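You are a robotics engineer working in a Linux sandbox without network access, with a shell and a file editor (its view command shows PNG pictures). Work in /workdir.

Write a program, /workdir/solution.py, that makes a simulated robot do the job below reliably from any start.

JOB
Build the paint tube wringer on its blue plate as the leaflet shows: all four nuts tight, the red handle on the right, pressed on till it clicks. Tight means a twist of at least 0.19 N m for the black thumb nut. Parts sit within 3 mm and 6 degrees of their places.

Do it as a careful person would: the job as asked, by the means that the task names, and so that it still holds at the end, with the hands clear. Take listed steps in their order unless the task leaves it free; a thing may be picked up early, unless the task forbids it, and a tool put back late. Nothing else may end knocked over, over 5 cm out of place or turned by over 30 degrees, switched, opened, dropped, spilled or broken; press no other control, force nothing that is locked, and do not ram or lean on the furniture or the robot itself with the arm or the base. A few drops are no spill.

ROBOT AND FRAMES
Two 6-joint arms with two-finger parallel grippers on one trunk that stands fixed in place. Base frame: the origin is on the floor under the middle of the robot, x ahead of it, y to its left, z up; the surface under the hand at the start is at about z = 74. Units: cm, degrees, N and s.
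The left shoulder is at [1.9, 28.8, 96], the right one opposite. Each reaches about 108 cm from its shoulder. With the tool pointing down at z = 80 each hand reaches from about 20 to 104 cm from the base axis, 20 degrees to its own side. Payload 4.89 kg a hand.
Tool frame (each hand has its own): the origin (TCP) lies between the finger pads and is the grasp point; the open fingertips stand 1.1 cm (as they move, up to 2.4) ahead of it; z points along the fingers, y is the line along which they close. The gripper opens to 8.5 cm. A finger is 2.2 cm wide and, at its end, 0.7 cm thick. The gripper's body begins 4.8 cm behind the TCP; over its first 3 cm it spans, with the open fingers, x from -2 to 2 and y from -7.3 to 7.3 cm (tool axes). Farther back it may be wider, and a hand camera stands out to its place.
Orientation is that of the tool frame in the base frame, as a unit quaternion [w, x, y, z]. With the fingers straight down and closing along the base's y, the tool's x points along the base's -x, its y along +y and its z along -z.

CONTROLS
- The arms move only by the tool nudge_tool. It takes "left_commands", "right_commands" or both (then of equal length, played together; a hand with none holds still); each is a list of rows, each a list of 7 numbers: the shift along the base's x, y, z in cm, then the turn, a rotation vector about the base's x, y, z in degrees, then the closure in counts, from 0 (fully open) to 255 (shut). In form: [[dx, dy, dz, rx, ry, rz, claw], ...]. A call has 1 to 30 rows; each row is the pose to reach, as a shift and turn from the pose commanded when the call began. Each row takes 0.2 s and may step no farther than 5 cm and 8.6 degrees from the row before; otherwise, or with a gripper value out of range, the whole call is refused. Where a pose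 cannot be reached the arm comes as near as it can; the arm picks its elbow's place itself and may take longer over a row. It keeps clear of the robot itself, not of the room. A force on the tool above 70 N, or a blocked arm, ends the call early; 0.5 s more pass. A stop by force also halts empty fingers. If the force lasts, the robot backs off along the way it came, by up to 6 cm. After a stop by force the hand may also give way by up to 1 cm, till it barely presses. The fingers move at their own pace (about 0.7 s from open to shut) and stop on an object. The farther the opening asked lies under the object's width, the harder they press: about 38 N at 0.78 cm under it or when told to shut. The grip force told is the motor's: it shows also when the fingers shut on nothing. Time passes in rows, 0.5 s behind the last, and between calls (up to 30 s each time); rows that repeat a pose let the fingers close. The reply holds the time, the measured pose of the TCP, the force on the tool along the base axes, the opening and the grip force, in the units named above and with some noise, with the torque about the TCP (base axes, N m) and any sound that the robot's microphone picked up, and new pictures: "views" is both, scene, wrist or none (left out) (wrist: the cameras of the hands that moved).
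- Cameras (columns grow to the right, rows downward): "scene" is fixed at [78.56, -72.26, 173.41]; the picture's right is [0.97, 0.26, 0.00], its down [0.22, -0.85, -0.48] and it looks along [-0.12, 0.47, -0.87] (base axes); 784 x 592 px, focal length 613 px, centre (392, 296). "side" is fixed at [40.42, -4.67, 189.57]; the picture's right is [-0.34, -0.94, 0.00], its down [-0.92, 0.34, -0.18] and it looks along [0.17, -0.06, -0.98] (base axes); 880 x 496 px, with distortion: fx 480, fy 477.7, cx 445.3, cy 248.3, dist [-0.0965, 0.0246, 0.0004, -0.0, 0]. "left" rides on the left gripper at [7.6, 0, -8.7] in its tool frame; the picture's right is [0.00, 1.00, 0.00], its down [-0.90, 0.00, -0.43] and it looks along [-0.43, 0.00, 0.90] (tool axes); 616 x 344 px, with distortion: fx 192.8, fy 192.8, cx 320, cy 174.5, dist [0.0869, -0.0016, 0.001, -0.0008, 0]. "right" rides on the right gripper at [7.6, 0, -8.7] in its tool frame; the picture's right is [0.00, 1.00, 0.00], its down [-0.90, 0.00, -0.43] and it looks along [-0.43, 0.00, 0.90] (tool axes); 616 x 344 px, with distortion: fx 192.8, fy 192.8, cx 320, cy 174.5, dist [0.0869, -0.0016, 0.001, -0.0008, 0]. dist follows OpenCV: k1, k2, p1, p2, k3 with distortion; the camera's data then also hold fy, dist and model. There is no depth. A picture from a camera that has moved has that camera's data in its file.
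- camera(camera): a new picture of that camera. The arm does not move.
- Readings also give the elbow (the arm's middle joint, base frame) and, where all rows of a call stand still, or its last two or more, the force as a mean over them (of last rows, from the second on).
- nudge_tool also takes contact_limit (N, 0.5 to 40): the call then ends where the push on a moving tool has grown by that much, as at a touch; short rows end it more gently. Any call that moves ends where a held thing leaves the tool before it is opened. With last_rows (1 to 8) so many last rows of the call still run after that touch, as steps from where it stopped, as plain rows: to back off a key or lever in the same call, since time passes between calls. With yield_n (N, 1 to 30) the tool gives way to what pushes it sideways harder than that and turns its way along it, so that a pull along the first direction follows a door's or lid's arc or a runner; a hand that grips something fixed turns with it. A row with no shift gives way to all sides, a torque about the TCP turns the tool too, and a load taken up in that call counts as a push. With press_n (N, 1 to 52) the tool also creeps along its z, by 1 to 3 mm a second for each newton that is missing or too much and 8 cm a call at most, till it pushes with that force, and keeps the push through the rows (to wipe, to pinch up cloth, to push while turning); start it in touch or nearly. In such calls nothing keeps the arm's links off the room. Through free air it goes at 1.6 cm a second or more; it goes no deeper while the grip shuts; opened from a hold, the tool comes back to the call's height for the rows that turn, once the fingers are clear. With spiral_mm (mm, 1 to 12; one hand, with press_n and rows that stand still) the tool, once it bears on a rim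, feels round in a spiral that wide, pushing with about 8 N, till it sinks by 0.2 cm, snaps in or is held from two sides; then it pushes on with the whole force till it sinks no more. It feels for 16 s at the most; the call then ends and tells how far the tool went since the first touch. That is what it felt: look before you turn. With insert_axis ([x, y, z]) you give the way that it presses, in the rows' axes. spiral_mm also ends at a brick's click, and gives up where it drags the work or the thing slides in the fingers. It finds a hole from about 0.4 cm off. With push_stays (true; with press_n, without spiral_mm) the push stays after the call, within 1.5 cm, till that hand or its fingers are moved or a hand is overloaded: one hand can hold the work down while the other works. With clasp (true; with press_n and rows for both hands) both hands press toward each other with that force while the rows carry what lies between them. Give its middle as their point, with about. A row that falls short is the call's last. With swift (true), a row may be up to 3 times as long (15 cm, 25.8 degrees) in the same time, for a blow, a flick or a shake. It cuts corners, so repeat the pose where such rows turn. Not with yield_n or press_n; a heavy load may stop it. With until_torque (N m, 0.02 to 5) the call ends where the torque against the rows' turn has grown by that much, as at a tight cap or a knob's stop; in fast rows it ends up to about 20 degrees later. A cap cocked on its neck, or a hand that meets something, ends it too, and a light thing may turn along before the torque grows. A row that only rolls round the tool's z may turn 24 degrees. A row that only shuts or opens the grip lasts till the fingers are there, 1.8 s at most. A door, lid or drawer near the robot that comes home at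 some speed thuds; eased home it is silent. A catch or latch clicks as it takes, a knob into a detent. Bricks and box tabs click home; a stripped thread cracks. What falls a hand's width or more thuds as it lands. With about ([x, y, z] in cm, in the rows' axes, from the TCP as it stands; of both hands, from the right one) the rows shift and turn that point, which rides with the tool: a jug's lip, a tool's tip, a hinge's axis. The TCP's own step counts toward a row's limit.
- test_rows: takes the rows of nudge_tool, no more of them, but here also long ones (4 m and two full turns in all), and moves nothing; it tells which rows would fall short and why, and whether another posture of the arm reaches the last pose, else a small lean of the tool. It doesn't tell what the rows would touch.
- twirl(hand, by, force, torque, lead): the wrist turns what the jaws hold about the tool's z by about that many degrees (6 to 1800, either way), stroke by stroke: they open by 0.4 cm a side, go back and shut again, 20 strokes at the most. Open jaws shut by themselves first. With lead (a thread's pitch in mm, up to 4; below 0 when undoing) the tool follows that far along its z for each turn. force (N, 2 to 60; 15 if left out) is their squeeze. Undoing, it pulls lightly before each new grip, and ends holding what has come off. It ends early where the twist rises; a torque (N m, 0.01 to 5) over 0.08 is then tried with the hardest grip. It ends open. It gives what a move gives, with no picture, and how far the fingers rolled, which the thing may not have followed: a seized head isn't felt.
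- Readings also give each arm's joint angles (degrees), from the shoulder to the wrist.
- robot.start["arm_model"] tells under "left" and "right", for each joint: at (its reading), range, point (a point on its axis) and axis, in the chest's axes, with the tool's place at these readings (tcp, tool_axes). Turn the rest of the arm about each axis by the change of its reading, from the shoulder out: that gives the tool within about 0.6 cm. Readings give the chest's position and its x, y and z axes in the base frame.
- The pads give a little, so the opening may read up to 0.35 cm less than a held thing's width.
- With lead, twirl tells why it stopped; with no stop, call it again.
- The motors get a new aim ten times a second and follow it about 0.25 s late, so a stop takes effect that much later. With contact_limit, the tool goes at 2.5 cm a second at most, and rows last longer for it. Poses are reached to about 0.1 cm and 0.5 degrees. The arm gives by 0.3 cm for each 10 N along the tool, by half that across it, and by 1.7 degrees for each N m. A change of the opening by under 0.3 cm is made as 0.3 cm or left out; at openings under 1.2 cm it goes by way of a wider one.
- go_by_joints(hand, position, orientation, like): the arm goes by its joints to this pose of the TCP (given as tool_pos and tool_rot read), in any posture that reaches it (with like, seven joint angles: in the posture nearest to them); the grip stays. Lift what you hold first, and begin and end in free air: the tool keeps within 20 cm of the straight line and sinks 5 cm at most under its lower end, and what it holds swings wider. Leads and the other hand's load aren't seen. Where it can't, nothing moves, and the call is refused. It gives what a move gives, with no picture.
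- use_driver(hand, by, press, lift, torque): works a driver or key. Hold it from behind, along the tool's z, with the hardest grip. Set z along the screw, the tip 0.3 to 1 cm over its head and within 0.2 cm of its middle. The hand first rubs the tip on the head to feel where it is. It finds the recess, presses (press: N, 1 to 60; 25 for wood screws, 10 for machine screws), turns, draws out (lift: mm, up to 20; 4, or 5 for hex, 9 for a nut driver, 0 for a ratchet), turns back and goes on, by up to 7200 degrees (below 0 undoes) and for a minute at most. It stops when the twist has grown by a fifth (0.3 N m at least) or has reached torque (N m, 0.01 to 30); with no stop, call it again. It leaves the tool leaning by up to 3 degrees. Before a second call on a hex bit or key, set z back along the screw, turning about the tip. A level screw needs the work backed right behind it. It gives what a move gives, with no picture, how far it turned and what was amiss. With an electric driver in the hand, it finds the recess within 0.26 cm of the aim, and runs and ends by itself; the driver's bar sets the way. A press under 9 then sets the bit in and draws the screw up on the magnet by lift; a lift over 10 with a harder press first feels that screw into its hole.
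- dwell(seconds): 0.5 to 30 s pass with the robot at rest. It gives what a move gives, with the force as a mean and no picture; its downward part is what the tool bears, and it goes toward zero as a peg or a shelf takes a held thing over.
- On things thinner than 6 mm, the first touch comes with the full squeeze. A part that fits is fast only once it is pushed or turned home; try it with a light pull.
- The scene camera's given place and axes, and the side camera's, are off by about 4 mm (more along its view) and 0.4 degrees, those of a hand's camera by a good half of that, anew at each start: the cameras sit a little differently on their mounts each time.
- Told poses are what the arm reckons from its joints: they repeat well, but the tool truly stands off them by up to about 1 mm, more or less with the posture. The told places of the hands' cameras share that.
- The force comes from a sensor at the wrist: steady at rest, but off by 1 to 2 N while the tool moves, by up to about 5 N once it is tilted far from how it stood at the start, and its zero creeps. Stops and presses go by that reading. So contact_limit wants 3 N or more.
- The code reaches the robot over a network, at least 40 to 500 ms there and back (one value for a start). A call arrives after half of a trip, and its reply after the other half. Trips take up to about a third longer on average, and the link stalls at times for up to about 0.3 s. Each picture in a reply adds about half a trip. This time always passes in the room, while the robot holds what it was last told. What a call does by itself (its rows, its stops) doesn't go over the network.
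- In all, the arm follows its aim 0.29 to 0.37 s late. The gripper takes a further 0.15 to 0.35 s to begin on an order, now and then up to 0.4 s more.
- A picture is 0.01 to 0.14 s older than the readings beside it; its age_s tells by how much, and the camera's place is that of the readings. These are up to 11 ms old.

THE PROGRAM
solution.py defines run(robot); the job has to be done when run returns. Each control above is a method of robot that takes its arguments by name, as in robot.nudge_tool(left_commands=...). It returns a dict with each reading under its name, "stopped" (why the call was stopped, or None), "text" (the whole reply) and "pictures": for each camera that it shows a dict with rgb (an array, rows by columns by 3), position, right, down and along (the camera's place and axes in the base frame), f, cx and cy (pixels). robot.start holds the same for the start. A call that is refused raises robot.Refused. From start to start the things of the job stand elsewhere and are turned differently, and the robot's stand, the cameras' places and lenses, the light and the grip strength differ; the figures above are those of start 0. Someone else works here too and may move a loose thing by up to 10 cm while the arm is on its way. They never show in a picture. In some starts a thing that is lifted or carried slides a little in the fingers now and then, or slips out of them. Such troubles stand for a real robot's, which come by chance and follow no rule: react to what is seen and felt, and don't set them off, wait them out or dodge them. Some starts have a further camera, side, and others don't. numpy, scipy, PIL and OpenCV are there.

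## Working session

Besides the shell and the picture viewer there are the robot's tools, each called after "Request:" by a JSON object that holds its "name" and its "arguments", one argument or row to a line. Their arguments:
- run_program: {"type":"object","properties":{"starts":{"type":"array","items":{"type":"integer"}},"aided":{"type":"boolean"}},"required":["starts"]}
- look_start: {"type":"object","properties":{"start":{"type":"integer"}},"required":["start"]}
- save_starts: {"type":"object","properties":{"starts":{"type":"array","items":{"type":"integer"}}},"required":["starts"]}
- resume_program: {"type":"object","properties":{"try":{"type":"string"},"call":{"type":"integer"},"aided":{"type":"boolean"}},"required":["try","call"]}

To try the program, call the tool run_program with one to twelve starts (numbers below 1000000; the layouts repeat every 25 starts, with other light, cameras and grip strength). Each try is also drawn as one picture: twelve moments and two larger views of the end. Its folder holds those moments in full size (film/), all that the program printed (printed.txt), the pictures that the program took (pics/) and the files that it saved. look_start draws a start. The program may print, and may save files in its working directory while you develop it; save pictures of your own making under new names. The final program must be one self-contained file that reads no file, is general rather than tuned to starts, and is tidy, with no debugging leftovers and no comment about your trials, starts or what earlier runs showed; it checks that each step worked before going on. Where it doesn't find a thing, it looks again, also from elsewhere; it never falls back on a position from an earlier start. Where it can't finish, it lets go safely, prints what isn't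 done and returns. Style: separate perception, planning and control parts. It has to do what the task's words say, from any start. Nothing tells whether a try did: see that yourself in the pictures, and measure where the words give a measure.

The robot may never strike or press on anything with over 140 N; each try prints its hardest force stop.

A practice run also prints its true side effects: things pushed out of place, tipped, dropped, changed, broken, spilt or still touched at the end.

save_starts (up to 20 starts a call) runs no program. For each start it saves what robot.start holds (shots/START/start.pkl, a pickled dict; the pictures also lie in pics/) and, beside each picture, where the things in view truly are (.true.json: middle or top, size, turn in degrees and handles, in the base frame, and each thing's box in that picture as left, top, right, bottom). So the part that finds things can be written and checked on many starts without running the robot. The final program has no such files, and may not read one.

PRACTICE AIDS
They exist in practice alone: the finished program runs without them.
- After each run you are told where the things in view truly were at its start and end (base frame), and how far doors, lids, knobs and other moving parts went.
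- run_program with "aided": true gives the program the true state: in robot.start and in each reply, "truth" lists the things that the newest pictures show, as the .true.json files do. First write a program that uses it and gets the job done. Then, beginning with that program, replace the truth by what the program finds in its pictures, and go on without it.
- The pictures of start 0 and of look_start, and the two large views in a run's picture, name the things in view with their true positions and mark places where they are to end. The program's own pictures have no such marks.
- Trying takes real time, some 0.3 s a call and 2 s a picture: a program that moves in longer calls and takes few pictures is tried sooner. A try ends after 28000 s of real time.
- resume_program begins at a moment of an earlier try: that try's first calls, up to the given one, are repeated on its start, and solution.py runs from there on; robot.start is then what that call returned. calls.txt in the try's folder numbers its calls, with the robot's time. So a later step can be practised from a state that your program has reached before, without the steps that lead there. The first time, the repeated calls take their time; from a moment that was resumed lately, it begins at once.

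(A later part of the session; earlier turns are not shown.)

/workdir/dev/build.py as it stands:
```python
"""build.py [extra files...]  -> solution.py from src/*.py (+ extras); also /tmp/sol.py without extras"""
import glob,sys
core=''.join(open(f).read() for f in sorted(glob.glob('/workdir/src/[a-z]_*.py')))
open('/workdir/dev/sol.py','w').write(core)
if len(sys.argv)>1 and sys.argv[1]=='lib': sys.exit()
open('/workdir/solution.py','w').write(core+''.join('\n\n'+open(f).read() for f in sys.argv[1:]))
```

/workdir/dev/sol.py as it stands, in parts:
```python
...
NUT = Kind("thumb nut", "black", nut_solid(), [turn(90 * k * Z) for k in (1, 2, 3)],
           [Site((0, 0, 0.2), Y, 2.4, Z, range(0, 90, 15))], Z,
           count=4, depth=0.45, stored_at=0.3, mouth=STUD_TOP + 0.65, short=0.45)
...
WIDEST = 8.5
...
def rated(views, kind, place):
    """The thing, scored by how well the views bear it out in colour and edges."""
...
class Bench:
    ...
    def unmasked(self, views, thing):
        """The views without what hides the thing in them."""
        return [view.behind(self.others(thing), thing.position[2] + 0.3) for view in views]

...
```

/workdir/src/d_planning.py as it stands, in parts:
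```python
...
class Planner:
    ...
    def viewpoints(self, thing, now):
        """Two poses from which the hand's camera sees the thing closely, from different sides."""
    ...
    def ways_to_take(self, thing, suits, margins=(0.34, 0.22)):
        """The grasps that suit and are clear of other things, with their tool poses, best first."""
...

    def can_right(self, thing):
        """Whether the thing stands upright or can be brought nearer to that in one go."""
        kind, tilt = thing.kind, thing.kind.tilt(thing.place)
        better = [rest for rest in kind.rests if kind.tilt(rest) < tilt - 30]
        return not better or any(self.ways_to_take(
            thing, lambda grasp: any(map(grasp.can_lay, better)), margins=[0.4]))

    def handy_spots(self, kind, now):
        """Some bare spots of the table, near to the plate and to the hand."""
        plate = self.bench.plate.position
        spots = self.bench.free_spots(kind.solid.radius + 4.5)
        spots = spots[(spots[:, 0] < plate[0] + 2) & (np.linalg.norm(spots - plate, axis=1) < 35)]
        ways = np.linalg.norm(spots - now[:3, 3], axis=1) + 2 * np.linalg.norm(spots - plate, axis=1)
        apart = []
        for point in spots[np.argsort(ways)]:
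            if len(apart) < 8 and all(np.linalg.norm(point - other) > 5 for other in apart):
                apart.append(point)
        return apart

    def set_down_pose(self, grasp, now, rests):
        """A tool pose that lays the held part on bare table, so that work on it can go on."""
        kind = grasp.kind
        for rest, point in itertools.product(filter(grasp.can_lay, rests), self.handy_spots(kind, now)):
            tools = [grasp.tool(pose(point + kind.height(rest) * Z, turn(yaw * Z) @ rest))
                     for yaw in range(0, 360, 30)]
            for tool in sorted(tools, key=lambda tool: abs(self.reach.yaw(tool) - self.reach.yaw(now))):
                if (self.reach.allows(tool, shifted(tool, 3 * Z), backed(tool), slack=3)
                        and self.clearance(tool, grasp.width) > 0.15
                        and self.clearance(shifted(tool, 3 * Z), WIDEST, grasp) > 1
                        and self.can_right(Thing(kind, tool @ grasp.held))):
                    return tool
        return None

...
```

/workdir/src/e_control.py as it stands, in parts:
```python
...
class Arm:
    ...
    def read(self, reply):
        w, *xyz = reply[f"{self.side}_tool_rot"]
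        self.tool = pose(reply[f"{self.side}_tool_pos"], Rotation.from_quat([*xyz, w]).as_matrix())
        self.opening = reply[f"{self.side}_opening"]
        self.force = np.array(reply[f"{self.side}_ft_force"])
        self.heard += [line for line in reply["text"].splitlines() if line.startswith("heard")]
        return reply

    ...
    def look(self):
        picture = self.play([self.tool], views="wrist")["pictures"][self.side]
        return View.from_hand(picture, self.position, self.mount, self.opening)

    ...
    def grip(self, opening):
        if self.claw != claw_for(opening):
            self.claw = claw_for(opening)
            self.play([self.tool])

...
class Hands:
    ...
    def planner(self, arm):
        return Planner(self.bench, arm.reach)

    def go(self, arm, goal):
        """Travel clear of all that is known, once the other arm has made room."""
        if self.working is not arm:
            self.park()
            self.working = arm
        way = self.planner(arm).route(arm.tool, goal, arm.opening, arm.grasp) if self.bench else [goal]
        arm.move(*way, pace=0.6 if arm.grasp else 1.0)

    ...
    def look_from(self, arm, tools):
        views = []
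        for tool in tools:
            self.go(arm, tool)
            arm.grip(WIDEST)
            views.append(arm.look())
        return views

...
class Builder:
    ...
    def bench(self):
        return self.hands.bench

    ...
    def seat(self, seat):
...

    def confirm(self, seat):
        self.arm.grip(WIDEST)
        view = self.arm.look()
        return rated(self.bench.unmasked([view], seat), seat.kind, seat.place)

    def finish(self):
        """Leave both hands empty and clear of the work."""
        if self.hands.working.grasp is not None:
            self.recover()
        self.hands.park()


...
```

```bash
cd /workdir; export OMP_NUM_THREADS=1 OPENBLAS_NUM_THREADS=1; cat > /tmp/prof.py <<'E'
import sys,signal,cProfile,pstats,runpy
sys.argv=['t','2','60']
def h(*a):
    f=a[1]; 
    while f:
        if f.f_code.co_name in('set_down_pose','grasp_to_shift','can_right'): print(f.f_code.co_name,{k:(getattr(v,'name',None) or getattr(getattr(v,'kind',None),'name',None) or (v.round(1).tolist() if k=='rest' else '')) for k,v in f.f_locals.items() if k in('kind','rest')})
        f=f.f_back
    raise KeyboardInterrupt
signal.signal(signal.SIGALRM,h); signal.alarm(60)
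p=cProfile.Profile()
try: p.runcall(runpy.run_path,'dev/t_tumble.py')
except KeyboardInterrupt: pass
pstats.Stats(p).sort_stats('cumtime').print_stats(22)
E
python /tmp/prof.py 2>&1 | cut -c1-150 | grep -v "^$" | head -40
```

```text
thumb nut 90 [  84.24  -42.62   75.16   22.78 -114.98 -114.98] ['FAIL near=0.2'] t5.2
silver roller 0 [ 72.56 -25.55  75.15   0.     0.    91.42] ['FAIL near=0.2'] t12.5
can_right {'kind': 'thumb nut'}
set_down_pose {'kind': 'thumb nut', 'rest': [[-1.0, 0.0, 0.0], [0.0, 1.0, 0.0], [-0.0, 0.0, -1.0]]}
grasp_to_shift {'kind': 'thumb nut', 'rest': [[-1.0, 0.0, 0.0], [0.0, 1.0, 0.0], [-0.0, 0.0, -1.0]]}
         61828019 function calls (61784820 primitive calls) in 59.979 seconds
   Ordered by: cumulative time
   List reduced from 2306 to 22 due to restriction <22>
   ncalls  tottime  percall  cumtime  percall filename:lineno(function)
        5    0.007    0.001   77.107   15.421 /workdir/dev/sol.py:1361(grasp_to_shift)
       23    0.001    0.000   72.491    3.152 /workdir/dev/sol.py:1372(can_right)
        1    0.000    0.000   60.000   60.000 <frozen runpy>:91(_run_module_code)
    390/2    0.008    0.000   59.995   29.998 {built-in method builtins.exec}
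        1    0.000    0.000   59.994   59.994 <frozen runpy>:65(_run_code)
        1    0.000    0.000   59.994   59.994 dev/t_tumble.py:1(<module>)
       52    0.106    0.002   58.786    1.131 /workdir/dev/sol.py:1347(ways_to_take)
    21357    0.100    0.000   43.727    0.002 /workdir/dev/sol.py:1341(can_take)
        1    0.000    0.000   40.834   40.834 /workdir/dev/sol.py:1391(set_down_pose)
 27674/74    0.059    0.000   36.934    0.499 {built-in method builtins.any}
    14933    0.034    0.000   35.563    0.002 /workdir/dev/sol.py:1276(clearance)
    15100    2.914    0.000   33.923    0.002 /workdir/dev/sol.py:1059(clearance)
   317282    3.845    0.000   16.508    0.000 /workdir/dev/sol.py:166(gap)
  2861722   10.777    0.000   10.777    0.000 {method 'reduce' of 'numpy.ufunc' objects}
       51    1.113    0.022    8.291    0.163 /workdir/dev/sol.py:1232(grasps)
    69432    0.377    0.000    8.174    0.000 /workdir/dev/sol.py:1157(posture)
   120743    2.939    0.000    7.389    0.000 /workdir/dev/sol.py:162(distance)
    43442    0.040    0.000    7.045    0.000 {built-in method builtins.all}
    21382    0.040    0.000    6.389    0.000 /workdir/dev/sol.py:1163(allows)
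    73806    0.080    0.000    6.323    0.000 /workdir/dev/sol.py:1164(<genexpr>)
   157466    0.315    0.000    6.159    0.000 /workdir/dev/sol.py:1219(can_lay)
```

```bash
cd /workdir && python - <<'E'
p='src/d_planning.py'; s=open(p).read()
old=s[s.index('    def can_right(self, thing):'):s.index('    def handy_spots(self')]
new='''    def can_right(self, thing):
        """Whether the thing stands upright or can be brought nearer to that in one go."""
        kind, tilt = thing.kind, thing.kind.tilt(thing.place)
        better = [rest for rest in kind.rests if kind.tilt(rest) < tilt - 30]
        return not better or any(self.ways_to_take(
            thing, lambda grasp: any(map(grasp.can_lay, better)), margins=[0.4]))

'''
s=s.replace(old,new)
s=s.replace('''        for rest, point in itertools.product(filter(grasp.can_lay, rests), self.handy_spots(kind, now)):
''','''        for rest, point in itertools.product(filter(grasp.can_lay, rests), self.handy_spots(kind, now)):
            if kind is NUT and kind.tilt(rest) > 100:
                continue
''')
open(p,'w').write(s)
p='src/e_control.py'; s=open(p).read()
old=s[s.index('    def confirm(self, seat):'):s.index('    def finish(self):')]
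new='''    def confirm(self, seat):
        arm = self.arm
        arm.grip(WIDEST)
        seen = [rated(self.bench.unmasked([arm.look()], seat), seat.kind, seat.place)]
        if seen[0].score < 0.45:
            for tool in self.hands.planner(arm).viewpoints(seat, arm.tool):
                views = self.hands.look_from(arm, [tool])
                seen.append(rated(self.bench.unmasked(views, seat), seat.kind, seat.place))
        return seen

'''
s=s.replace(old,new); open(p,'w').write(s)
E
python dev/build.py dev/log.py; grep -n "twirl" runs/008_start0/trace.txt | cut -c1-220 | head -8;  grep "press_on\|press_down" runs/008_start0/trace.txt | cut -c1-190
```

```text
557:#413 963s r seat>tighten>twirl [76.14 -8.75 85.19] yaw-140 ln1 F [-1.3  0.6 -0.4] w 3.49 ['fingers rolled: 1040.0', 'strokes: 7']
558:#414 1028s r seat>tighten>twirl [76.09 -8.77 85.04] yaw-140 ln1 F [-1.6 -0.1  0.3] w 3.49 ['fingers rolled: 900.0', 'strokes: 6']
559:#415 1064s r seat>tighten>twirl [76.13 -8.77 85.07] yaw28 ln1 F [-0.7  0.5 -0.7] w 3.53 ['fingers rolled: 235.0', 'strokes: 4', 'stopped: the twist at the wrist rose to the torque asked for']
593:#441 1179s r seat>tighten>twirl [ 76.12 -19.34  85.42] yaw-140 ln1 F [-1.3  0.5  0. ] w 3.71 ['fingers rolled: 1040.0', 'strokes: 7']
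594:#442 1246s r seat>tighten>twirl [ 76.18 -19.31  85.12] yaw-140 ln1 F [-1.   0.4 -1. ] w 3.71 ['fingers rolled: 900.0', 'strokes: 6']
595:#443 1284s r seat>tighten>twirl [ 76.17 -19.33  85.09] yaw14 ln1 F [-1.2 -0.4  0.2] w 3.6 ['fingers rolled: 261.0', 'strokes: 4', 'stopped: the twist at the wrist rose to the torque asked for']
658:#490 1440s r seat>tighten>twirl [70.88 -8.76 85.28] yaw-129 ln0 F [-1.9  0.1 -0.5] w 3.49 ['fingers rolled: 1030.0', 'strokes: 7']
659:#491 1505s r seat>tighten>twirl [70.89 -8.74 85.09] yaw-139 ln0 F [-1.7 -0.2 -0.3] w 3.49 ['fingers rolled: 910.0', 'strokes: 6']
#276 625s r seat>press_down>grip [73.54 -8.78 84.68] yaw-0 ln0 F [-1.3  0.1  0.2] w 0.0 
#277 626s r seat>press_down>settle>move [73.56 -8.77 84.93] yaw0 ln0 F [-0.8  0.3  0.2] w 0.0 
#278 628s r seat>press_down>settle>move [73.45 -8.72 85.01] yaw-0 ln1 F [-0.5  0.6 -0.3] w 0.0 
#279 629s r seat>press_down>settle>move [73.53 -8.78 85.02] yaw-0 ln0 F [-0.8  0.6 -0.2] w 0.0 
#280 630s r seat>press_down>settle>move [73.53 -8.78 85.02] yaw0 ln0 F [-0.8  0.3  0. ] w 0.0 
#281 633s r seat>press_down>feel [73.5  -8.7  83.35] yaw0 ln0 F [-3.  -0.6  9.1] w 0.0 
#282 634s r seat>press_down>withdraw>move [73.49 -8.71 84.44] yaw0 ln0 F [-0.9  0.4  0. ] w 0.0 
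#332 744s r seat>press_down>grip [ 73.55 -19.34  84.77] yaw0 ln0 F [-1.4  1.   0.3] w 0.0 
#333 746s r seat>press_down>settle>move [ 73.54 -19.32  84.95] yaw-0 ln0 F [-1.1  0.9  0.3] w 0.0 
#334 747s r seat>press_down>settle>move [ 73.47 -19.33  84.97] yaw-0 ln0 F [-1.  -0.1 -0.9] w 0.0 
#335 748s r seat>press_down>settle>move [ 73.48 -19.33  84.98] yaw-0 ln0 F [-0.7  0.4 -0.6] w 0.0 
#336 749s r seat>press_down>settle>move [ 73.51 -19.38  84.99] yaw0 ln0 F [-0.8  0.4 -0.1] w 0.0 
#337 752s r seat>press_down>feel [ 73.55 -19.37  83.35] yaw0 ln0 F [-3.1 -0.1  8.8] w 0.0 
#338 754s r seat>press_down>withdraw>move [ 73.55 -19.38  84.49] yaw0 ln0 F [-1.2  0.7 -0.1] w 0.0 
#539 1806s r seat>press_on>line_up>go>move [ 73.54 -27.03  80.87] yaw-90 ln0 F [-1.5  0.6 -1.1] w 5.8 
#540 1807s r seat>press_on>line_up>check_grasp>look [ 73.54 -27.03  80.86] yaw-90 ln0 F [-1.2  0.3 -1. ] w 5.8 
#541 1808s r seat>press_on>line_up>settle>move [ 73.48 -26.03  80.86] yaw-90 ln0 F [-1.5 -0.8 -0.7] w 5.8 
#542 1809s r seat>press_on>line_up>settle>move [ 73.5  -26.02  80.96] yaw-90 ln0 F [-1.2 -0.4 -0.8] w 5.8 
#543 1811s r seat>press_on>line_up>settle>move [ 73.56 -26.02  80.87] yaw-90 ln1 F [-1.  -0.4 -0.8] w 5.8 
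#544 1812s r seat>press_on>line_up>settle>move [ 73.47 -26.04  80.94] yaw-90 ln0 F [-1.4  0.4 -0.6] w 5.8 
#545 1816s r seat>press_on>feel [ 73.52 -24.04  80.97] yaw-90 ln0 F [-1.8 -1.7 -0.4] w 5.8 ['stopped in row 18 (right hand): the force on the tool changed by as much as was asked; the comman
#546 1818s r seat>press_on [ 73.54 -24.01  80.98] yaw-90 ln0 F [-2.6 -7.8  0.4] w 5.8 
#547 1819s r seat>press_on [ 73.53 -23.98  80.98] yaw-90 ln1 F [ -1.9 -14.9   0.3] w 5.8 
#548 1820s r seat>press_on [ 73.5  -23.86  80.99] yaw-90 ln1 F [ -3.1 -20.6   0.4] w 5.8 ['heard: snap']
#549 1821s r seat>press_on [ 73.48 -23.9   80.96] yaw-90 ln0 F [-1.8 -2.3 -0.2] w 5.8 
#550 1823s r seat>press_on [ 73.45 -23.91  80.96] yaw-90 ln0 F [-1.9  0.  -0.8] w 5.8 
```

Request:
{"name": "run_program", "arguments": {
  "starts": [51,53,54,55,56,57,58,59,60,61,62,63],
  "aided": true
}}

```text
start 51: the program ran to its end; ended at 2038 s after 603 calls; force stops 0; side effects: none; picture: runs/009_start51/film.png
truly, at the start (base frame, cm): wringer cheek middle [75.9, 12.2, 77.1], turned 137.0 degrees; bronze bearing block middle [60.6, -11.7, 74.7], turned 170.0 degrees; black spacer block middle [52.5, -9.6, 75.2], turned -93.0 degrees; white bearing block middle [67.8, 25.1, 74.7], turned -152.0 degrees; red bridge bar middle [67.2, -30.8, 76.1], turned -99.0 degrees; wringer cheek middle [89.4, 30.2, 77.1], turned -159.0 degrees; bronze bearing block middle [75.6, 21.4, 74.7], turned 81.0 degrees; black spacer block middle [83.2, -1.5, 75.2], turned -33.0 degrees; white bearing block middle [70.6, 5.5, 74.7], turned 51.0 degrees; red bridge bar middle [66.4, -35.6, 76.1], turned -99.0 degrees; silver roller middle [79.3, -31.1, 76.7], turned 130.0 degrees; gold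 roller middle [84.1, -34.3, 76.7], turned 110.0 degrees; black thumb nut middle [47.3, -25.1, 74.6], turned 72.0 degrees; black thumb nut middle [68.2, -41.7, 75.4], turned -99.0 degrees; black thumb nut middle [54.7, -38.0, 74.6], turned 105.0 degrees; black thumb nut middle [61.7, -45.6, 75.4], turned -65.0 degrees
truly, at the end (base frame, cm): wringer cheek middle [73.5, -3.7, 77.9], turned -90.0 degrees; bronze bearing block middle [73.5, -3.7, 76.3], turned 90.0 degrees; black spacer block middle [73.5, -14.4, 78.3], turned -90.0 degrees; white bearing block middle [73.5, -14.4, 80.3], turned -90.0 degrees; red bridge bar middle [73.5, -3.8, 81.6], turned -90.0 degrees; wringer cheek middle [73.5, -14.3, 77.9], turned -91.0 degrees; bronze bearing block middle [73.5, -14.3, 76.3], turned 90.0 degrees; black spacer block middle [73.5, -3.7, 78.3], turned -90.0 degrees; white bearing block middle [73.5, -3.7, 80.3], turned 90.0 degrees; red bridge bar middle [73.5, -14.3, 81.6], turned -90.0 degrees; silver roller middle [73.5, -9.0, 77.1], turned 0.0 degrees; gold roller middle [73.4, -9.7, 79.6], turned 51.0 degrees; black thumb nut middle [76.1, -3.7, 82.7], turned 55.0 degrees; black thumb nut middle [76.1, -14.3, 82.7], turned -99.0 degrees; black thumb nut middle [70.9, -3.7, 82.7], turned 99.0 degrees; black thumb nut middle [70.9, -14.3, 82.7], turned -74.0 degrees
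red handle: it did not slide onto the shaft
The wringer is built.
calls 603 time 2037.4 cpu 127

start 53: the program ran to its end; ended at 1888 s after 611 calls; force stops 0; side effects: none; picture: runs/009_start53/film.png
truly, at the start (base frame, cm): wringer cheek middle [95.2, -22.9, 77.1], turned -120.0 degrees; bronze bearing block middle [94.8, -12.2, 74.7], turned -81.0 degrees; black spacer block middle [67.4, -6.2, 75.2], turned -126.0 degrees; white bearing block middle [89.1, 14.8, 74.7], turned -69.0 degrees; red bridge bar middle [77.6, -36.6, 76.1], turned -91.0 degrees; wringer cheek middle [79.8, 4.5, 77.1], turned -28.0 degrees; bronze bearing block middle [87.0, -4.5, 74.7], turned -28.0 degrees; black spacer block middle [67.9, -14.9, 75.2], turned 122.0 degrees; white bearing block middle [99.3, 11.6, 74.7], turned 69.0 degrees; red bridge bar middle [77.5, -41.4, 76.1], turned -91.0 degrees; silver roller middle [88.4, -43.4, 76.7], turned 163.0 degrees; gold roller middle [94.1, -43.4, 76.7], turned 143.0 degrees; black thumb nut middle [68.9, -40.0, 74.6], turned 42.0 degrees; black thumb nut middle [81.8, -47.7, 75.4], turned -37.0 degrees; black thumb nut middle [76.7, -55.8, 75.1], turned 48.0 degrees; black thumb nut middle [81.6, -53.8, 75.4], turned -110.0 degrees
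truly, at the end (base frame, cm): wringer cheek middle [83.5, -13.7, 77.9], turned -90.0 degrees; bronze bearing block middle [83.5, -24.3, 76.3], turned -90.0 degrees; black spacer block middle [83.5, -24.3, 78.3], turned -90.0 degrees; white bearing block middle [83.5, -13.6, 80.3], turned -90.0 degrees; red bridge bar middle [83.5, -13.7, 81.6], turned -91.0 degrees; wringer cheek middle [83.4, -24.3, 77.9], turned -90.0 degrees; bronze bearing block middle [83.5, -13.7, 76.3], turned -90.0 degrees; black spacer block middle [83.5, -13.6, 78.3], turned 90.0 degrees; white bearing block middle [83.5, -24.3, 80.3], turned 90.0 degrees; red bridge bar middle [83.5, -24.4, 81.6], turned -90.0 degrees; silver roller middle [83.5, -19.1, 77.1], turned 168.0 degrees; gold roller middle [83.5, -19.6, 79.6], turned 12.0 degrees; black thumb nut middle [86.1, -13.7, 82.7], turned 41.0 degrees; black thumb nut middle [86.1, -24.3, 82.7], turned -39.0 degrees; black thumb nut middle [80.9, -24.3, 82.7], turned 139.0 degrees; black thumb nut middle [80.9, -13.7, 82.7], turned -124.0 degrees
red handle: the fingers did not close on the red handle as they should
The wringer is built.
calls 611 time 1888.3 cpu 146

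start 54: the program ran to its end; ended at 2104 s after 669 calls; force stops 0; side effects: none; picture: runs/009_start54/film.png
truly, at the start (base frame, cm): wringer cheek middle [94.8, -7.0, 77.1], turned -173.0 degrees; bronze bearing block middle [74.0, 9.8, 74.7], turned 76.0 degrees; black spacer block middle [69.5, -19.6, 75.2], turned 169.0 degrees; white bearing block middle [95.9, 7.2, 74.7], turned -39.0 degrees; red bridge bar middle [64.5, -28.9, 76.1], turned -82.0 degrees; wringer cheek middle [85.6, 2.2, 77.1], turned 122.0 degrees; bronze bearing block middle [75.8, 2.5, 74.7], turned -13.0 degrees; black spacer block middle [82.7, 18.2, 75.2], turned -6.0 degrees; white bearing block middle [68.7, -6.1, 74.7], turned 118.0 degrees; red bridge bar middle [65.1, -33.6, 76.1], turned -82.0 degrees; silver roller middle [89.8, -38.3, 76.7], turned -176.0 degrees; gold roller middle [95.1, -36.3, 76.7], turned 164.0 degrees; black thumb nut middle [63.1, -47.5, 75.4], turned -96.0 degrees; black thumb nut middle [68.9, -36.8, 75.4], turned 27.0 degrees; black thumb nut middle [62.7, -52.3, 74.6], turned -108.0 degrees; black thumb nut middle [77.2, -43.0, 74.6], turned -173.0 degrees
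truly, at the end (base frame, cm): wringer cheek middle [83.5, -13.6, 77.9], turned -90.0 degrees; bronze bearing block middle [83.5, -24.3, 76.3], turned 90.0 degrees; black spacer block middle [83.5, -13.6, 78.3], turned 90.0 degrees; white bearing block middle [83.5, -24.3, 80.3], turned -90.0 degrees; red bridge bar middle [83.5, -13.7, 81.6], turned -90.0 degrees; wringer cheek middle [83.4, -24.3, 77.9], turned 90.0 degrees; bronze bearing block middle [83.5, -13.6, 76.3], turned -90.0 degrees; black spacer block middle [83.5, -24.3, 78.3], turned -90.0 degrees; white bearing block middle [83.5, -13.6, 80.3], turned 90.0 degrees; red bridge bar middle [83.4, -24.2, 81.6], turned -90.0 degrees; silver roller middle [83.5, -19.1, 77.1], turned 147.0 degrees; gold roller middle [83.5, -19.6, 79.6], turned 3.0 degrees; black thumb nut middle [80.9, -13.7, 82.7], turned -97.0 degrees; black thumb nut middle [86.1, -13.7, 82.7], turned 6.0 degrees; black thumb nut middle [80.9, -24.3, 82.7], turned -96.0 degrees; black thumb nut middle [86.1, -24.3, 82.7], turned -174.0 degrees
bronze block: the fingers did not close on the bronze block as they should
red handle: it did not slide onto the shaft
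red handle: it did not slide onto the shaft
The wringer is built.
calls 669 time 2103.7 cpu 148

start 55: the program ran to its end; ended at 1852 s after 577 calls; force stops 0; side effects: none; picture: runs/009_start55/film.png
truly, at the start (base frame, cm): wringer cheek middle [58.5, -20.6, 77.1], turned 107.0 degrees; bronze bearing block middle [80.7, 0.6, 74.7], turned 140.0 degrees; black spacer block middle [64.2, -13.3, 75.2], turned 136.0 degrees; white bearing block middle [57.2, -3.0, 74.7], turned 115.0 degrees; red bridge bar middle [68.9, -35.0, 76.1], turned -120.0 degrees; wringer cheek middle [92.3, 18.2, 77.1], turned 65.0 degrees; bronze bearing block middle [88.0, -10.4, 74.7], turned -62.0 degrees; black spacer block middle [66.6, -8.2, 75.2], turned 180.0 degrees; white bearing block middle [73.3, 16.1, 74.7], turned -74.0 degrees; red bridge bar middle [66.5, -39.1, 76.1], turned -120.0 degrees; silver roller middle [82.9, -35.0, 76.7], turned 143.0 degrees; gold roller middle [88.2, -37.0, 76.7], turned 123.0 degrees; black thumb nut middle [61.2, -42.7, 75.4], turned -120.0 degrees; black thumb nut middle [66.0, -45.5, 75.4], turned -120.0 degrees; black thumb nut middle [56.3, -44.9, 74.8], turned -88.0 degrees; black thumb nut middle [63.7, -54.0, 75.0], turned 117.0 degrees
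truly, at the end (base frame, cm): wringer cheek middle [78.5, -8.7, 77.9], turned -90.0 degrees; bronze bearing block middle [78.5, -8.7, 76.3], turned 90.0 degrees; black spacer block middle [78.5, -19.3, 78.3], turned 90.0 degrees; white bearing block middle [78.5, -8.7, 80.3], turned 90.0 degrees; red bridge bar middle [78.5, -8.7, 81.6], turned -90.0 degrees; wringer cheek middle [78.5, -19.3, 77.9], turned 90.0 degrees; bronze bearing block middle [78.5, -19.3, 76.3], turned -90.0 degrees; black spacer block middle [78.5, -8.7, 78.3], turned 90.0 degrees; white bearing block middle [78.5, -19.3, 80.3], turned -90.0 degrees; red bridge bar middle [78.4, -19.3, 81.6], turned -90.0 degrees; silver roller middle [78.5, -14.0, 77.1], turned 153.0 degrees; gold roller middle [78.5, -14.6, 79.6], turned 114.0 degrees; black thumb nut middle [81.1, -8.7, 82.7], turned -128.0 degrees; black thumb nut middle [81.1, -19.3, 82.7], turned -124.0 degrees; black thumb nut middle [75.9, -8.7, 82.7], turned -41.0 degrees; black thumb nut middle [75.9, -19.3, 82.7], turned -179.0 degrees
bronze block: the fingers did not close on the bronze block as they should
The wringer is built.
calls 577 time 1851.7 cpu 132

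start 56: the program ran to its end; ended at 1986 s after 570 calls; force stops 0; side effects: none; picture: runs/009_start56/film.png
truly, at the start (base frame, cm): wringer cheek middle [60.4, -17.7, 77.1], turned -177.0 degrees; bronze bearing block middle [78.9, -19.9, 74.7], turned -34.0 degrees; black spacer block middle [65.9, 9.4, 75.2], turned 93.0 degrees; white bearing block middle [73.1, 27.1, 74.7], turned -74.0 degrees; red bridge bar middle [65.3, -30.7, 76.1], turned -94.0 degrees; wringer cheek middle [51.0, 20.2, 77.1], turned 59.0 degrees; bronze bearing block middle [81.6, 6.8, 74.7], turned -97.0 degrees; black spacer block middle [62.7, -0.2, 75.2], turned 90.0 degrees; white bearing block middle [54.8, -17.5, 74.7], turned 158.0 degrees; red bridge bar middle [64.9, -35.5, 76.1], turned -94.0 degrees; silver roller middle [76.7, -34.5, 76.7], turned 151.0 degrees; gold roller middle [82.2, -35.6, 76.7], turned 131.0 degrees; black thumb nut middle [52.8, -35.0, 74.6], turned -104.0 degrees; black thumb nut middle [62.4, -41.3, 75.4], turned -161.0 degrees; black thumb nut middle [50.9, -41.7, 74.6], turned 139.0 degrees; black thumb nut middle [68.6, -48.4, 75.4], turned 176.0 degrees
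truly, at the end (base frame, cm): wringer cheek middle [68.5, -8.7, 77.9], turned -90.0 degrees; bronze bearing block middle [68.5, -8.8, 76.3], turned -90.0 degrees; black spacer block middle [68.5, -19.4, 78.3], turned 90.0 degrees; white bearing block middle [68.5, -19.4, 80.3], turned -90.0 degrees; red bridge bar middle [68.4, -8.7, 81.6], turned -90.0 degrees; wringer cheek middle [68.5, -19.3, 77.9], turned 90.0 degrees; bronze bearing block middle [68.5, -19.3, 76.3], turned -90.0 degrees; black spacer block middle [68.5, -8.7, 78.3], turned 90.0 degrees; white bearing block middle [68.5, -8.7, 80.3], turned 90.0 degrees; red bridge bar middle [68.4, -19.3, 81.6], turned -91.0 degrees; silver roller middle [68.5, -13.9, 77.1], turned 178.0 degrees; gold roller middle [68.5, -14.6, 79.6], turned 179.0 degrees; black thumb nut middle [71.1, -8.7, 82.7], turned -102.0 degrees; black thumb nut middle [71.1, -19.3, 82.7], turned -165.0 degrees; black thumb nut middle [65.9, -8.7, 82.7], turned 137.0 degrees; black thumb nut middle [65.9, -19.3, 82.7], turned 169.0 degrees
bronze block: the bronze block is no longer where it was
red handle: it did not slide onto the shaft
The wringer is built.
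calls 570 time 1986.1 cpu 123

start 57: the program ran to its end; ended at 1636 s after 654 calls; force stops 0; side effects: none; picture: runs/009_start57/film.png
truly, at the start (base frame, cm): wringer cheek middle [61.8, -19.6, 77.1], turned 73.0 degrees; bronze bearing block middle [61.3, -7.6, 74.7], turned 13.0 degrees; black spacer block middle [88.3, -18.5, 75.2], turned 136.0 degrees; white bearing block middle [62.5, 12.9, 74.7], turned -92.0 degrees; red bridge bar middle [65.4, -38.4, 76.1], turned -87.0 degrees; wringer cheek middle [59.8, 4.9, 77.1], turned -118.0 degrees; bronze bearing block middle [80.0, -10.1, 74.7], turned 19.0 degrees; black spacer block middle [70.1, -7.8, 75.2], turned 162.0 degrees; white bearing block middle [70.0, 5.5, 74.7], turned -45.0 degrees; red bridge bar middle [65.6, -43.2, 76.1], turned -87.0 degrees; silver roller middle [80.9, -45.9, 76.7], turned 157.0 degrees; gold roller middle [86.5, -46.5, 76.7], turned 137.0 degrees; black thumb nut middle [59.4, -52.0, 74.6], turned -122.0 degrees; black thumb nut middle [65.1, -47.4, 75.4], turned -164.0 degrees; black thumb nut middle [54.3, -55.4, 74.6], turned 23.0 degrees; black thumb nut middle [72.2, -55.7, 74.8], turned 117.0 degrees
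truly, at the end (base frame, cm): wringer cheek middle [78.5, -18.8, 77.9], turned 90.0 degrees; bronze bearing block middle [78.5, -29.3, 76.3], turned -90.0 degrees; black spacer block middle [78.5, -18.8, 78.3], turned 89.0 degrees; white bearing block middle [78.5, -29.3, 80.3], turned -91.0 degrees; red bridge bar middle [78.6, -18.6, 81.6], turned -90.0 degrees; wringer cheek middle [78.5, -29.3, 77.9], turned -90.0 degrees; bronze bearing block middle [78.5, -18.8, 76.3], turned 89.0 degrees; black spacer block middle [78.5, -29.3, 78.3], turned 90.0 degrees; white bearing block middle [78.5, -18.8, 80.3], turned -91.0 degrees; red bridge bar middle [78.5, -29.3, 81.6], turned -90.0 degrees; silver roller middle [78.5, -23.9, 77.1], turned -120.0 degrees; gold roller middle [78.5, -24.9, 79.6], turned -123.0 degrees; black thumb nut middle [65.0, -25.0, 74.6], turned -113.0 degrees; black thumb nut middle [81.1, -18.7, 82.7], turned -134.0 degrees; black thumb nut middle [54.3, -55.4, 74.6], turned 23.0 degrees; black thumb nut middle [81.1, -29.3, 82.9], turned -32.0 degrees
red bar: the red bar has slipped out of the fingers
thumb nut: it does not tighten
thumb nut: it did not go down into its seat
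thumb nut: it did not go down into its seat
thumb nut: it did not go down into its seat
thumb nut: it did not go down into its seat
thumb nut: it did not go down into its seat
thumb nut: it did not go down into its seat
thumb nut: it did not go down into its seat
Stopped: the thumb nut could not be fitted. Not done: thumb nut, thumb nut, thumb nut, red handle
calls 654 time 1636.3 cpu 125

start 58: the program ran to its end; ended at 2118 s after 693 calls; force stops 0; side effects: clock black lid was pushed out of place; picture: runs/009_start58/film.png
truly, at the start (base frame, cm): wringer cheek middle [79.8, -25.1, 77.1], turned -58.0 degrees; bronze bearing block middle [58.6, 0.2, 74.7], turned -12.0 degrees; black spacer block middle [55.6, -7.5, 75.2], turned 70.0 degrees; white bearing block middle [74.0, -1.6, 74.7], turned 66.0 degrees; red bridge bar middle [62.0, -36.5, 76.1], turned -90.0 degrees; wringer cheek middle [79.2, 7.3, 77.1], turned 172.0 degrees; bronze bearing block middle [50.5, -6.6, 74.7], turned 67.0 degrees; black spacer block middle [56.3, -15.4, 75.2], turned -39.0 degrees; white bearing block middle [50.0, 9.0, 74.7], turned 112.0 degrees; red bridge bar middle [62.0, -41.3, 76.1], turned -90.0 degrees; silver roller middle [73.5, -39.1, 76.7], turned 172.0 degrees; gold roller middle [79.1, -38.2, 76.7], turned 152.0 degrees; black thumb nut middle [52.9, -29.9, 74.6], turned -154.0 degrees; black thumb nut middle [64.8, -47.0, 75.4], turned -90.0 degrees; black thumb nut middle [42.9, -48.6, 74.6], turned 128.0 degrees; black thumb nut middle [60.2, -54.6, 75.4], turned 70.0 degrees
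truly, at the end (base frame, cm): wringer cheek middle [68.5, -13.7, 77.9], turned 90.0 degrees; bronze bearing block middle [68.5, -24.3, 76.3], turned -90.0 degrees; black spacer block middle [68.5, -24.3, 78.3], turned 90.0 degrees; white bearing block middle [68.5, -13.7, 80.3], turned 90.0 degrees; red bridge bar middle [68.5, -13.7, 81.6], turned -90.0 degrees; wringer cheek middle [68.5, -24.3, 77.9], turned -90.0 degrees; bronze bearing block middle [68.5, -13.7, 76.3], turned 90.0 degrees; black spacer block middle [68.5, -13.7, 78.3], turned -90.0 degrees; white bearing block middle [68.5, -24.3, 80.3], turned 90.0 degrees; red bridge bar middle [68.5, -24.3, 81.6], turned -90.0 degrees; silver roller middle [68.5, -19.0, 77.1], turned -144.0 degrees; gold roller middle [68.5, -19.9, 79.6], turned -148.0 degrees; black thumb nut middle [71.1, -13.7, 82.7], turned -177.0 degrees; black thumb nut middle [71.1, -24.3, 82.7], turned -85.0 degrees; black thumb nut middle [42.9, -48.6, 74.6], turned 128.0 degrees; black thumb nut middle [65.9, -13.7, 82.7], turned 93.0 degrees
black spacer: the black spacer has slipped out of the fingers
thumb nut: the thumb nut lies where the fingers cannot take it
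thumb nut: it did not go down into its seat
thumb nut: it did not go down into its seat
thumb nut: it did not go down into its seat
thumb nut: it did not go down into its seat
thumb nut: it did not go down into its seat
thumb nut: it did not go down into its seat
Stopped: the thumb nut could not be fitted. Not done: thumb nut, red handle
calls 693 time 2118.0 cpu 243

start 59: the program ran to its end; ended at 1794 s after 564 calls; force stops 0; side effects: none; picture: runs/009_start59/film.png
truly, at the start (base frame, cm): wringer cheek middle [80.3, 16.3, 77.1], turned -118.0 degrees; bronze bearing block middle [65.5, 2.1, 74.7], turned 129.0 degrees; black spacer block middle [79.7, 3.8, 75.2], turned 36.0 degrees; white bearing block middle [65.0, 21.3, 74.7], turned 41.0 degrees; red bridge bar middle [67.0, -26.5, 76.1], turned -90.0 degrees; wringer cheek middle [83.7, -18.4, 77.1], turned -138.0 degrees; bronze bearing block middle [71.7, 5.7, 74.7], turned -39.0 degrees; black spacer block middle [58.5, 20.1, 75.2], turned 53.0 degrees; white bearing block middle [85.3, 28.3, 74.7], turned -99.0 degrees; red bridge bar middle [67.0, -31.3, 76.1], turned -90.0 degrees; silver roller middle [76.6, -31.5, 76.7], turned 162.0 degrees; gold roller middle [82.3, -31.6, 76.7], turned 142.0 degrees; black thumb nut middle [59.3, -22.6, 74.6], turned 171.0 degrees; black thumb nut middle [69.8, -37.0, 75.4], turned -90.0 degrees; black thumb nut middle [67.8, -43.7, 75.4], turned -7.0 degrees; black thumb nut middle [75.3, -44.0, 74.6], turned 169.0 degrees
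truly, at the end (base frame, cm): wringer cheek middle [73.5, -14.3, 77.9], turned -90.0 degrees; bronze bearing block middle [73.6, -3.7, 76.3], turned 90.0 degrees; black spacer block middle [73.5, -3.7, 78.3], turned 90.0 degrees; white bearing block middle [73.6, -3.7, 80.3], turned 90.0 degrees; red bridge bar middle [73.5, -3.7, 81.6], turned -90.0 degrees; wringer cheek middle [73.5, -3.7, 77.9], turned -90.0 degrees; bronze bearing block middle [73.5, -14.3, 76.3], turned -90.0 degrees; black spacer block middle [73.5, -14.3, 78.3], turned 90.0 degrees; white bearing block middle [73.5, -14.3, 80.3], turned -90.0 degrees; red bridge bar middle [73.5, -14.3, 81.6], turned -89.0 degrees; silver roller middle [73.5, -9.0, 77.1], turned 22.0 degrees; gold roller middle [73.6, -9.6, 79.6], turned 90.0 degrees; black thumb nut middle [76.1, -3.7, 82.7], turned 151.0 degrees; black thumb nut middle [76.1, -14.3, 82.7], turned -87.0 degrees; black thumb nut middle [70.9, -3.7, 82.7], turned -13.0 degrees; black thumb nut middle [70.9, -14.3, 82.7], turned 165.0 degrees
bronze block: the bronze block has slipped out of the fingers
The wringer is built.
calls 564 time 1794.4 cpu 133

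start 60: the program ran to its end; ended at 860 s after 374 calls; force stops 0; side effects: none; picture: runs/009_start60/film.png
truly, at the start (base frame, cm): wringer cheek middle [66.1, 21.2, 77.1], turned -31.0 degrees; bronze bearing block middle [79.1, 19.8, 74.7], turned -167.0 degrees; black spacer block middle [91.9, 23.1, 75.2], turned 102.0 degrees; white bearing block middle [77.6, 33.6, 74.7], turned -25.0 degrees; red bridge bar middle [69.4, -26.1, 76.1], turned -104.0 degrees; wringer cheek middle [81.3, 12.3, 77.1], turned 109.0 degrees; bronze bearing block middle [64.6, 4.1, 74.7], turned -105.0 degrees; black spacer block middle [62.8, -2.2, 75.2], turned 92.0 degrees; white bearing block middle [84.8, -11.9, 74.7], turned -146.0 degrees; red bridge bar middle [68.2, -30.8, 76.1], turned -104.0 degrees; silver roller middle [81.7, -27.3, 76.7], turned 152.0 degrees; gold roller middle [87.3, -28.4, 76.7], turned 132.0 degrees; black thumb nut middle [52.9, -25.9, 74.6], turned -166.0 degrees; black thumb nut middle [69.6, -37.0, 75.4], turned -104.0 degrees; black thumb nut middle [64.5, -39.9, 75.4], turned 156.0 degrees; black thumb nut middle [68.3, -42.3, 75.4], turned -104.0 degrees
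truly, at the end (base frame, cm): wringer cheek middle [73.5, -14.3, 77.9], turned 90.0 degrees; bronze bearing block middle [73.5, -14.3, 76.3], turned 90.0 degrees; black spacer block middle [75.8, 11.1, 75.4], turned -5.0 degrees; white bearing block middle [77.6, 33.6, 74.7], turned -25.0 degrees; red bridge bar middle [69.4, -26.1, 76.1], turned -104.0 degrees; wringer cheek middle [73.5, -3.7, 77.9], turned -90.0 degrees; bronze bearing block middle [73.5, -3.8, 76.3], turned -90.0 degrees; black spacer block middle [73.5, -3.8, 78.3], turned 90.0 degrees; white bearing block middle [84.8, -11.9, 74.7], turned -146.0 degrees; red bridge bar middle [68.2, -30.8, 76.1], turned -104.0 degrees; silver roller middle [73.5, -8.9, 77.1], turned -92.0 degrees; gold roller middle [87.3, -28.4, 76.7], turned 174.0 degrees; black thumb nut middle [52.9, -25.9, 74.6], turned -166.0 degrees; black thumb nut middle [69.6, -37.0, 75.4], turned -104.0 degrees; black thumb nut middle [64.5, -39.9, 75.4], turned 156.0 degrees; black thumb nut middle [68.3, -42.3, 75.4], turned -104.0 degrees
black spacer: the black spacer has slipped out of the fingers
black spacer: the fingers met something on their way to the black spacer
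black spacer: the fingers met something on their way to the black spacer
black spacer: the fingers met something on their way to the black spacer
black spacer: the fingers met something on their way to the black spacer
black spacer: the fingers met something on their way to the black spacer
black spacer: the fingers met something on their way to the black spacer
Stopped: the black spacer could not be fitted. Not done: black spacer, gold roller, white block, white block, red bar, red bar, thumb nut, thumb nut, thumb nut, thumb nut, red handle
calls 374 time 860.1 cpu 122

start 61: the program ran to its end; ended at 2183 s after 627 calls; force stops 0; side effects: none; picture: runs/009_start61/film.png
truly, at the start (base frame, cm): wringer cheek middle [74.3, 8.1, 77.1], turned -108.0 degrees; bronze bearing block middle [78.4, -7.4, 74.7], turned 110.0 degrees; black spacer block middle [47.3, 11.4, 75.2], turned 49.0 degrees; white bearing block middle [57.1, -17.5, 74.7], turned -147.0 degrees; red bridge bar middle [49.2, -26.9, 76.1], turned -90.0 degrees; wringer cheek middle [69.4, 0.3, 77.1], turned -111.0 degrees; bronze bearing block middle [77.3, -18.4, 74.7], turned 160.0 degrees; black spacer block middle [41.1, -2.4, 75.2], turned 147.0 degrees; white bearing block middle [57.6, -2.4, 74.7], turned 120.0 degrees; red bridge bar middle [49.2, -31.7, 76.1], turned -90.0 degrees; silver roller middle [74.7, -41.7, 76.7], turned 155.0 degrees; gold roller middle [80.3, -42.5, 76.7], turned 135.0 degrees; black thumb nut middle [61.1, -39.6, 74.6], turned 105.0 degrees; black thumb nut middle [52.0, -37.4, 75.4], turned -90.0 degrees; black thumb nut middle [46.5, -45.0, 75.4], turned 40.0 degrees; black thumb nut middle [52.6, -44.3, 75.4], turned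 83.0 degrees
truly, at the end (base frame, cm): wringer cheek middle [68.5, -24.4, 77.9], turned -90.0 degrees; bronze bearing block middle [68.5, -24.4, 76.3], turned 90.0 degrees; black spacer block middle [68.6, -13.7, 78.3], turned 90.0 degrees; white bearing block middle [68.5, -13.7, 80.3], turned -90.0 degrees; red bridge bar middle [68.6, -13.7, 81.6], turned -90.0 degrees; wringer cheek middle [68.5, -13.7, 77.9], turned -90.0 degrees; bronze bearing block middle [68.5, -13.7, 76.3], turned 90.0 degrees; black spacer block middle [68.5, -24.4, 78.3], turned 90.0 degrees; white bearing block middle [68.5, -24.3, 80.3], turned 90.0 degrees; red bridge bar middle [68.5, -24.3, 81.6], turned -90.0 degrees; silver roller middle [68.5, -19.0, 77.1], turned 165.0 degrees; gold roller middle [68.5, -19.6, 79.6], turned 103.0 degrees; black thumb nut middle [71.1, -13.7, 82.7], turned 102.0 degrees; black thumb nut middle [71.1, -24.3, 82.7], turned -91.0 degrees; black thumb nut middle [65.9, -24.3, 82.7], turned 48.0 degrees; black thumb nut middle [65.9, -13.7, 82.7], turned 78.0 degrees
black spacer: the black spacer has slipped out of the fingers
The wringer is built.
calls 627 time 2183.0 cpu 216

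start 62: the program ran to its end; ended at 1770 s after 550 calls; force stops 0; side effects: none; picture: runs/009_start62/film.png
truly, at the start (base frame, cm): wringer cheek middle [91.3, -24.7, 77.1], turned -21.0 degrees; bronze bearing block middle [86.4, -8.3, 74.7], turned 49.0 degrees; black spacer block middle [60.4, -14.7, 75.2], turned 28.0 degrees; white bearing block middle [74.3, -7.8, 74.7], turned 84.0 degrees; red bridge bar middle [72.0, -41.5, 76.1], turned -90.0 degrees; wringer cheek middle [91.4, 13.2, 77.1], turned -122.0 degrees; bronze bearing block middle [59.0, 10.4, 74.7], turned 152.0 degrees; black spacer block middle [85.6, -2.0, 75.2], turned -63.0 degrees; white bearing block middle [78.9, 7.7, 74.7], turned -116.0 degrees; red bridge bar middle [72.0, -46.3, 76.1], turned -90.0 degrees; silver roller middle [82.9, -42.8, 76.7], turned 135.0 degrees; gold roller middle [87.9, -45.5, 76.7], turned 115.0 degrees; black thumb nut middle [59.2, -45.3, 74.6], turned 77.0 degrees; black thumb nut middle [73.9, -50.1, 75.4], turned 144.0 degrees; black thumb nut middle [53.9, -43.8, 74.6], turned 101.0 degrees; black thumb nut middle [74.8, -57.5, 75.4], turned -90.0 degrees
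truly, at the end (base frame, cm): wringer cheek middle [78.5, -18.7, 77.9], turned 90.0 degrees; bronze bearing block middle [78.5, -18.7, 76.3], turned 90.0 degrees; black spacer block middle [78.5, -18.7, 78.3], turned 90.0 degrees; white bearing block middle [78.5, -18.7, 80.3], turned 90.0 degrees; red bridge bar middle [78.5, -18.7, 81.6], turned -90.0 degrees; wringer cheek middle [78.5, -29.3, 77.9], turned -90.0 degrees; bronze bearing block middle [78.5, -29.3, 76.3], turned 91.0 degrees; black spacer block middle [78.5, -29.4, 78.3], turned -90.0 degrees; white bearing block middle [78.5, -29.3, 80.3], turned -90.0 degrees; red bridge bar middle [78.5, -29.3, 81.6], turned -90.0 degrees; silver roller middle [78.5, -24.0, 77.1], turned 127.0 degrees; gold roller middle [78.5, -24.6, 79.6], turned 114.0 degrees; black thumb nut middle [81.1, -29.3, 82.7], turned 73.0 degrees; black thumb nut middle [81.1, -18.7, 82.7], turned -161.0 degrees; black thumb nut middle [75.9, -18.7, 82.7], turned 94.0 degrees; black thumb nut middle [75.9, -29.3, 82.7], turned -82.0 degrees
The wringer is built.
calls 550 time 1770.1 cpu 145

start 63: the program ran to its end; ended at 1951 s after 602 calls; force stops 0; side effects: none; picture: runs/009_start63/film.png
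truly, at the start (base frame, cm): wringer cheek middle [78.9, 15.1, 77.1], turned 115.0 degrees; bronze bearing block middle [85.4, 8.9, 74.7], turned -41.0 degrees; black spacer block middle [71.7, 14.3, 75.2], turned -76.0 degrees; white bearing block middle [85.6, 1.8, 74.7], turned -161.0 degrees; red bridge bar middle [68.3, -26.4, 76.1], turned -92.0 degrees; wringer cheek middle [62.5, 2.3, 77.1], turned -41.0 degrees; bronze bearing block middle [91.7, 27.3, 74.7], turned -141.0 degrees; black spacer block middle [74.9, 30.6, 75.2], turned -124.0 degrees; white bearing block middle [57.3, 15.0, 74.7], turned 130.0 degrees; red bridge bar middle [68.2, -31.2, 76.1], turned -92.0 degrees; silver roller middle [79.6, -30.2, 76.7], turned 146.0 degrees; gold roller middle [85.0, -31.9, 76.7], turned 126.0 degrees; black thumb nut middle [59.6, -24.1, 74.6], turned -96.0 degrees; black thumb nut middle [70.9, -37.0, 75.4], turned -92.0 degrees; black thumb nut middle [58.6, -45.6, 74.6], turned 146.0 degrees; black thumb nut middle [70.7, -42.5, 75.4], turned -92.0 degrees
truly, at the end (base frame, cm): wringer cheek middle [73.5, -14.3, 77.9], turned 90.0 degrees; bronze bearing block middle [73.5, -3.7, 76.3], turned -90.0 degrees; black spacer block middle [73.5, -3.6, 78.3], turned -90.0 degrees; white bearing block middle [73.4, -3.6, 80.3], turned 90.0 degrees; red bridge bar middle [73.5, -3.7, 81.6], turned -90.0 degrees; wringer cheek middle [73.4, -3.7, 77.9], turned 90.0 degrees; bronze bearing block middle [73.5, -14.3, 76.3], turned -90.0 degrees; black spacer block middle [73.6, -14.3, 78.3], turned -90.0 degrees; white bearing block middle [73.5, -14.2, 80.3], turned 90.0 degrees; red bridge bar middle [73.5, -14.3, 81.6], turned -90.0 degrees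; silver roller middle [73.5, -9.0, 77.1], turned -150.0 degrees; gold roller middle [73.5, -9.6, 79.6], turned 104.0 degrees; black thumb nut middle [76.1, -3.7, 82.7], turned -120.0 degrees; black thumb nut middle [76.1, -14.3, 82.7], turned -92.0 degrees; black thumb nut middle [70.9, -14.3, 82.7], turned 142.0 degrees; black thumb nut middle [70.9, -3.7, 82.7], turned -98.0 degrees
The wringer is built.
calls 602 time 1951.2 cpu 140
```

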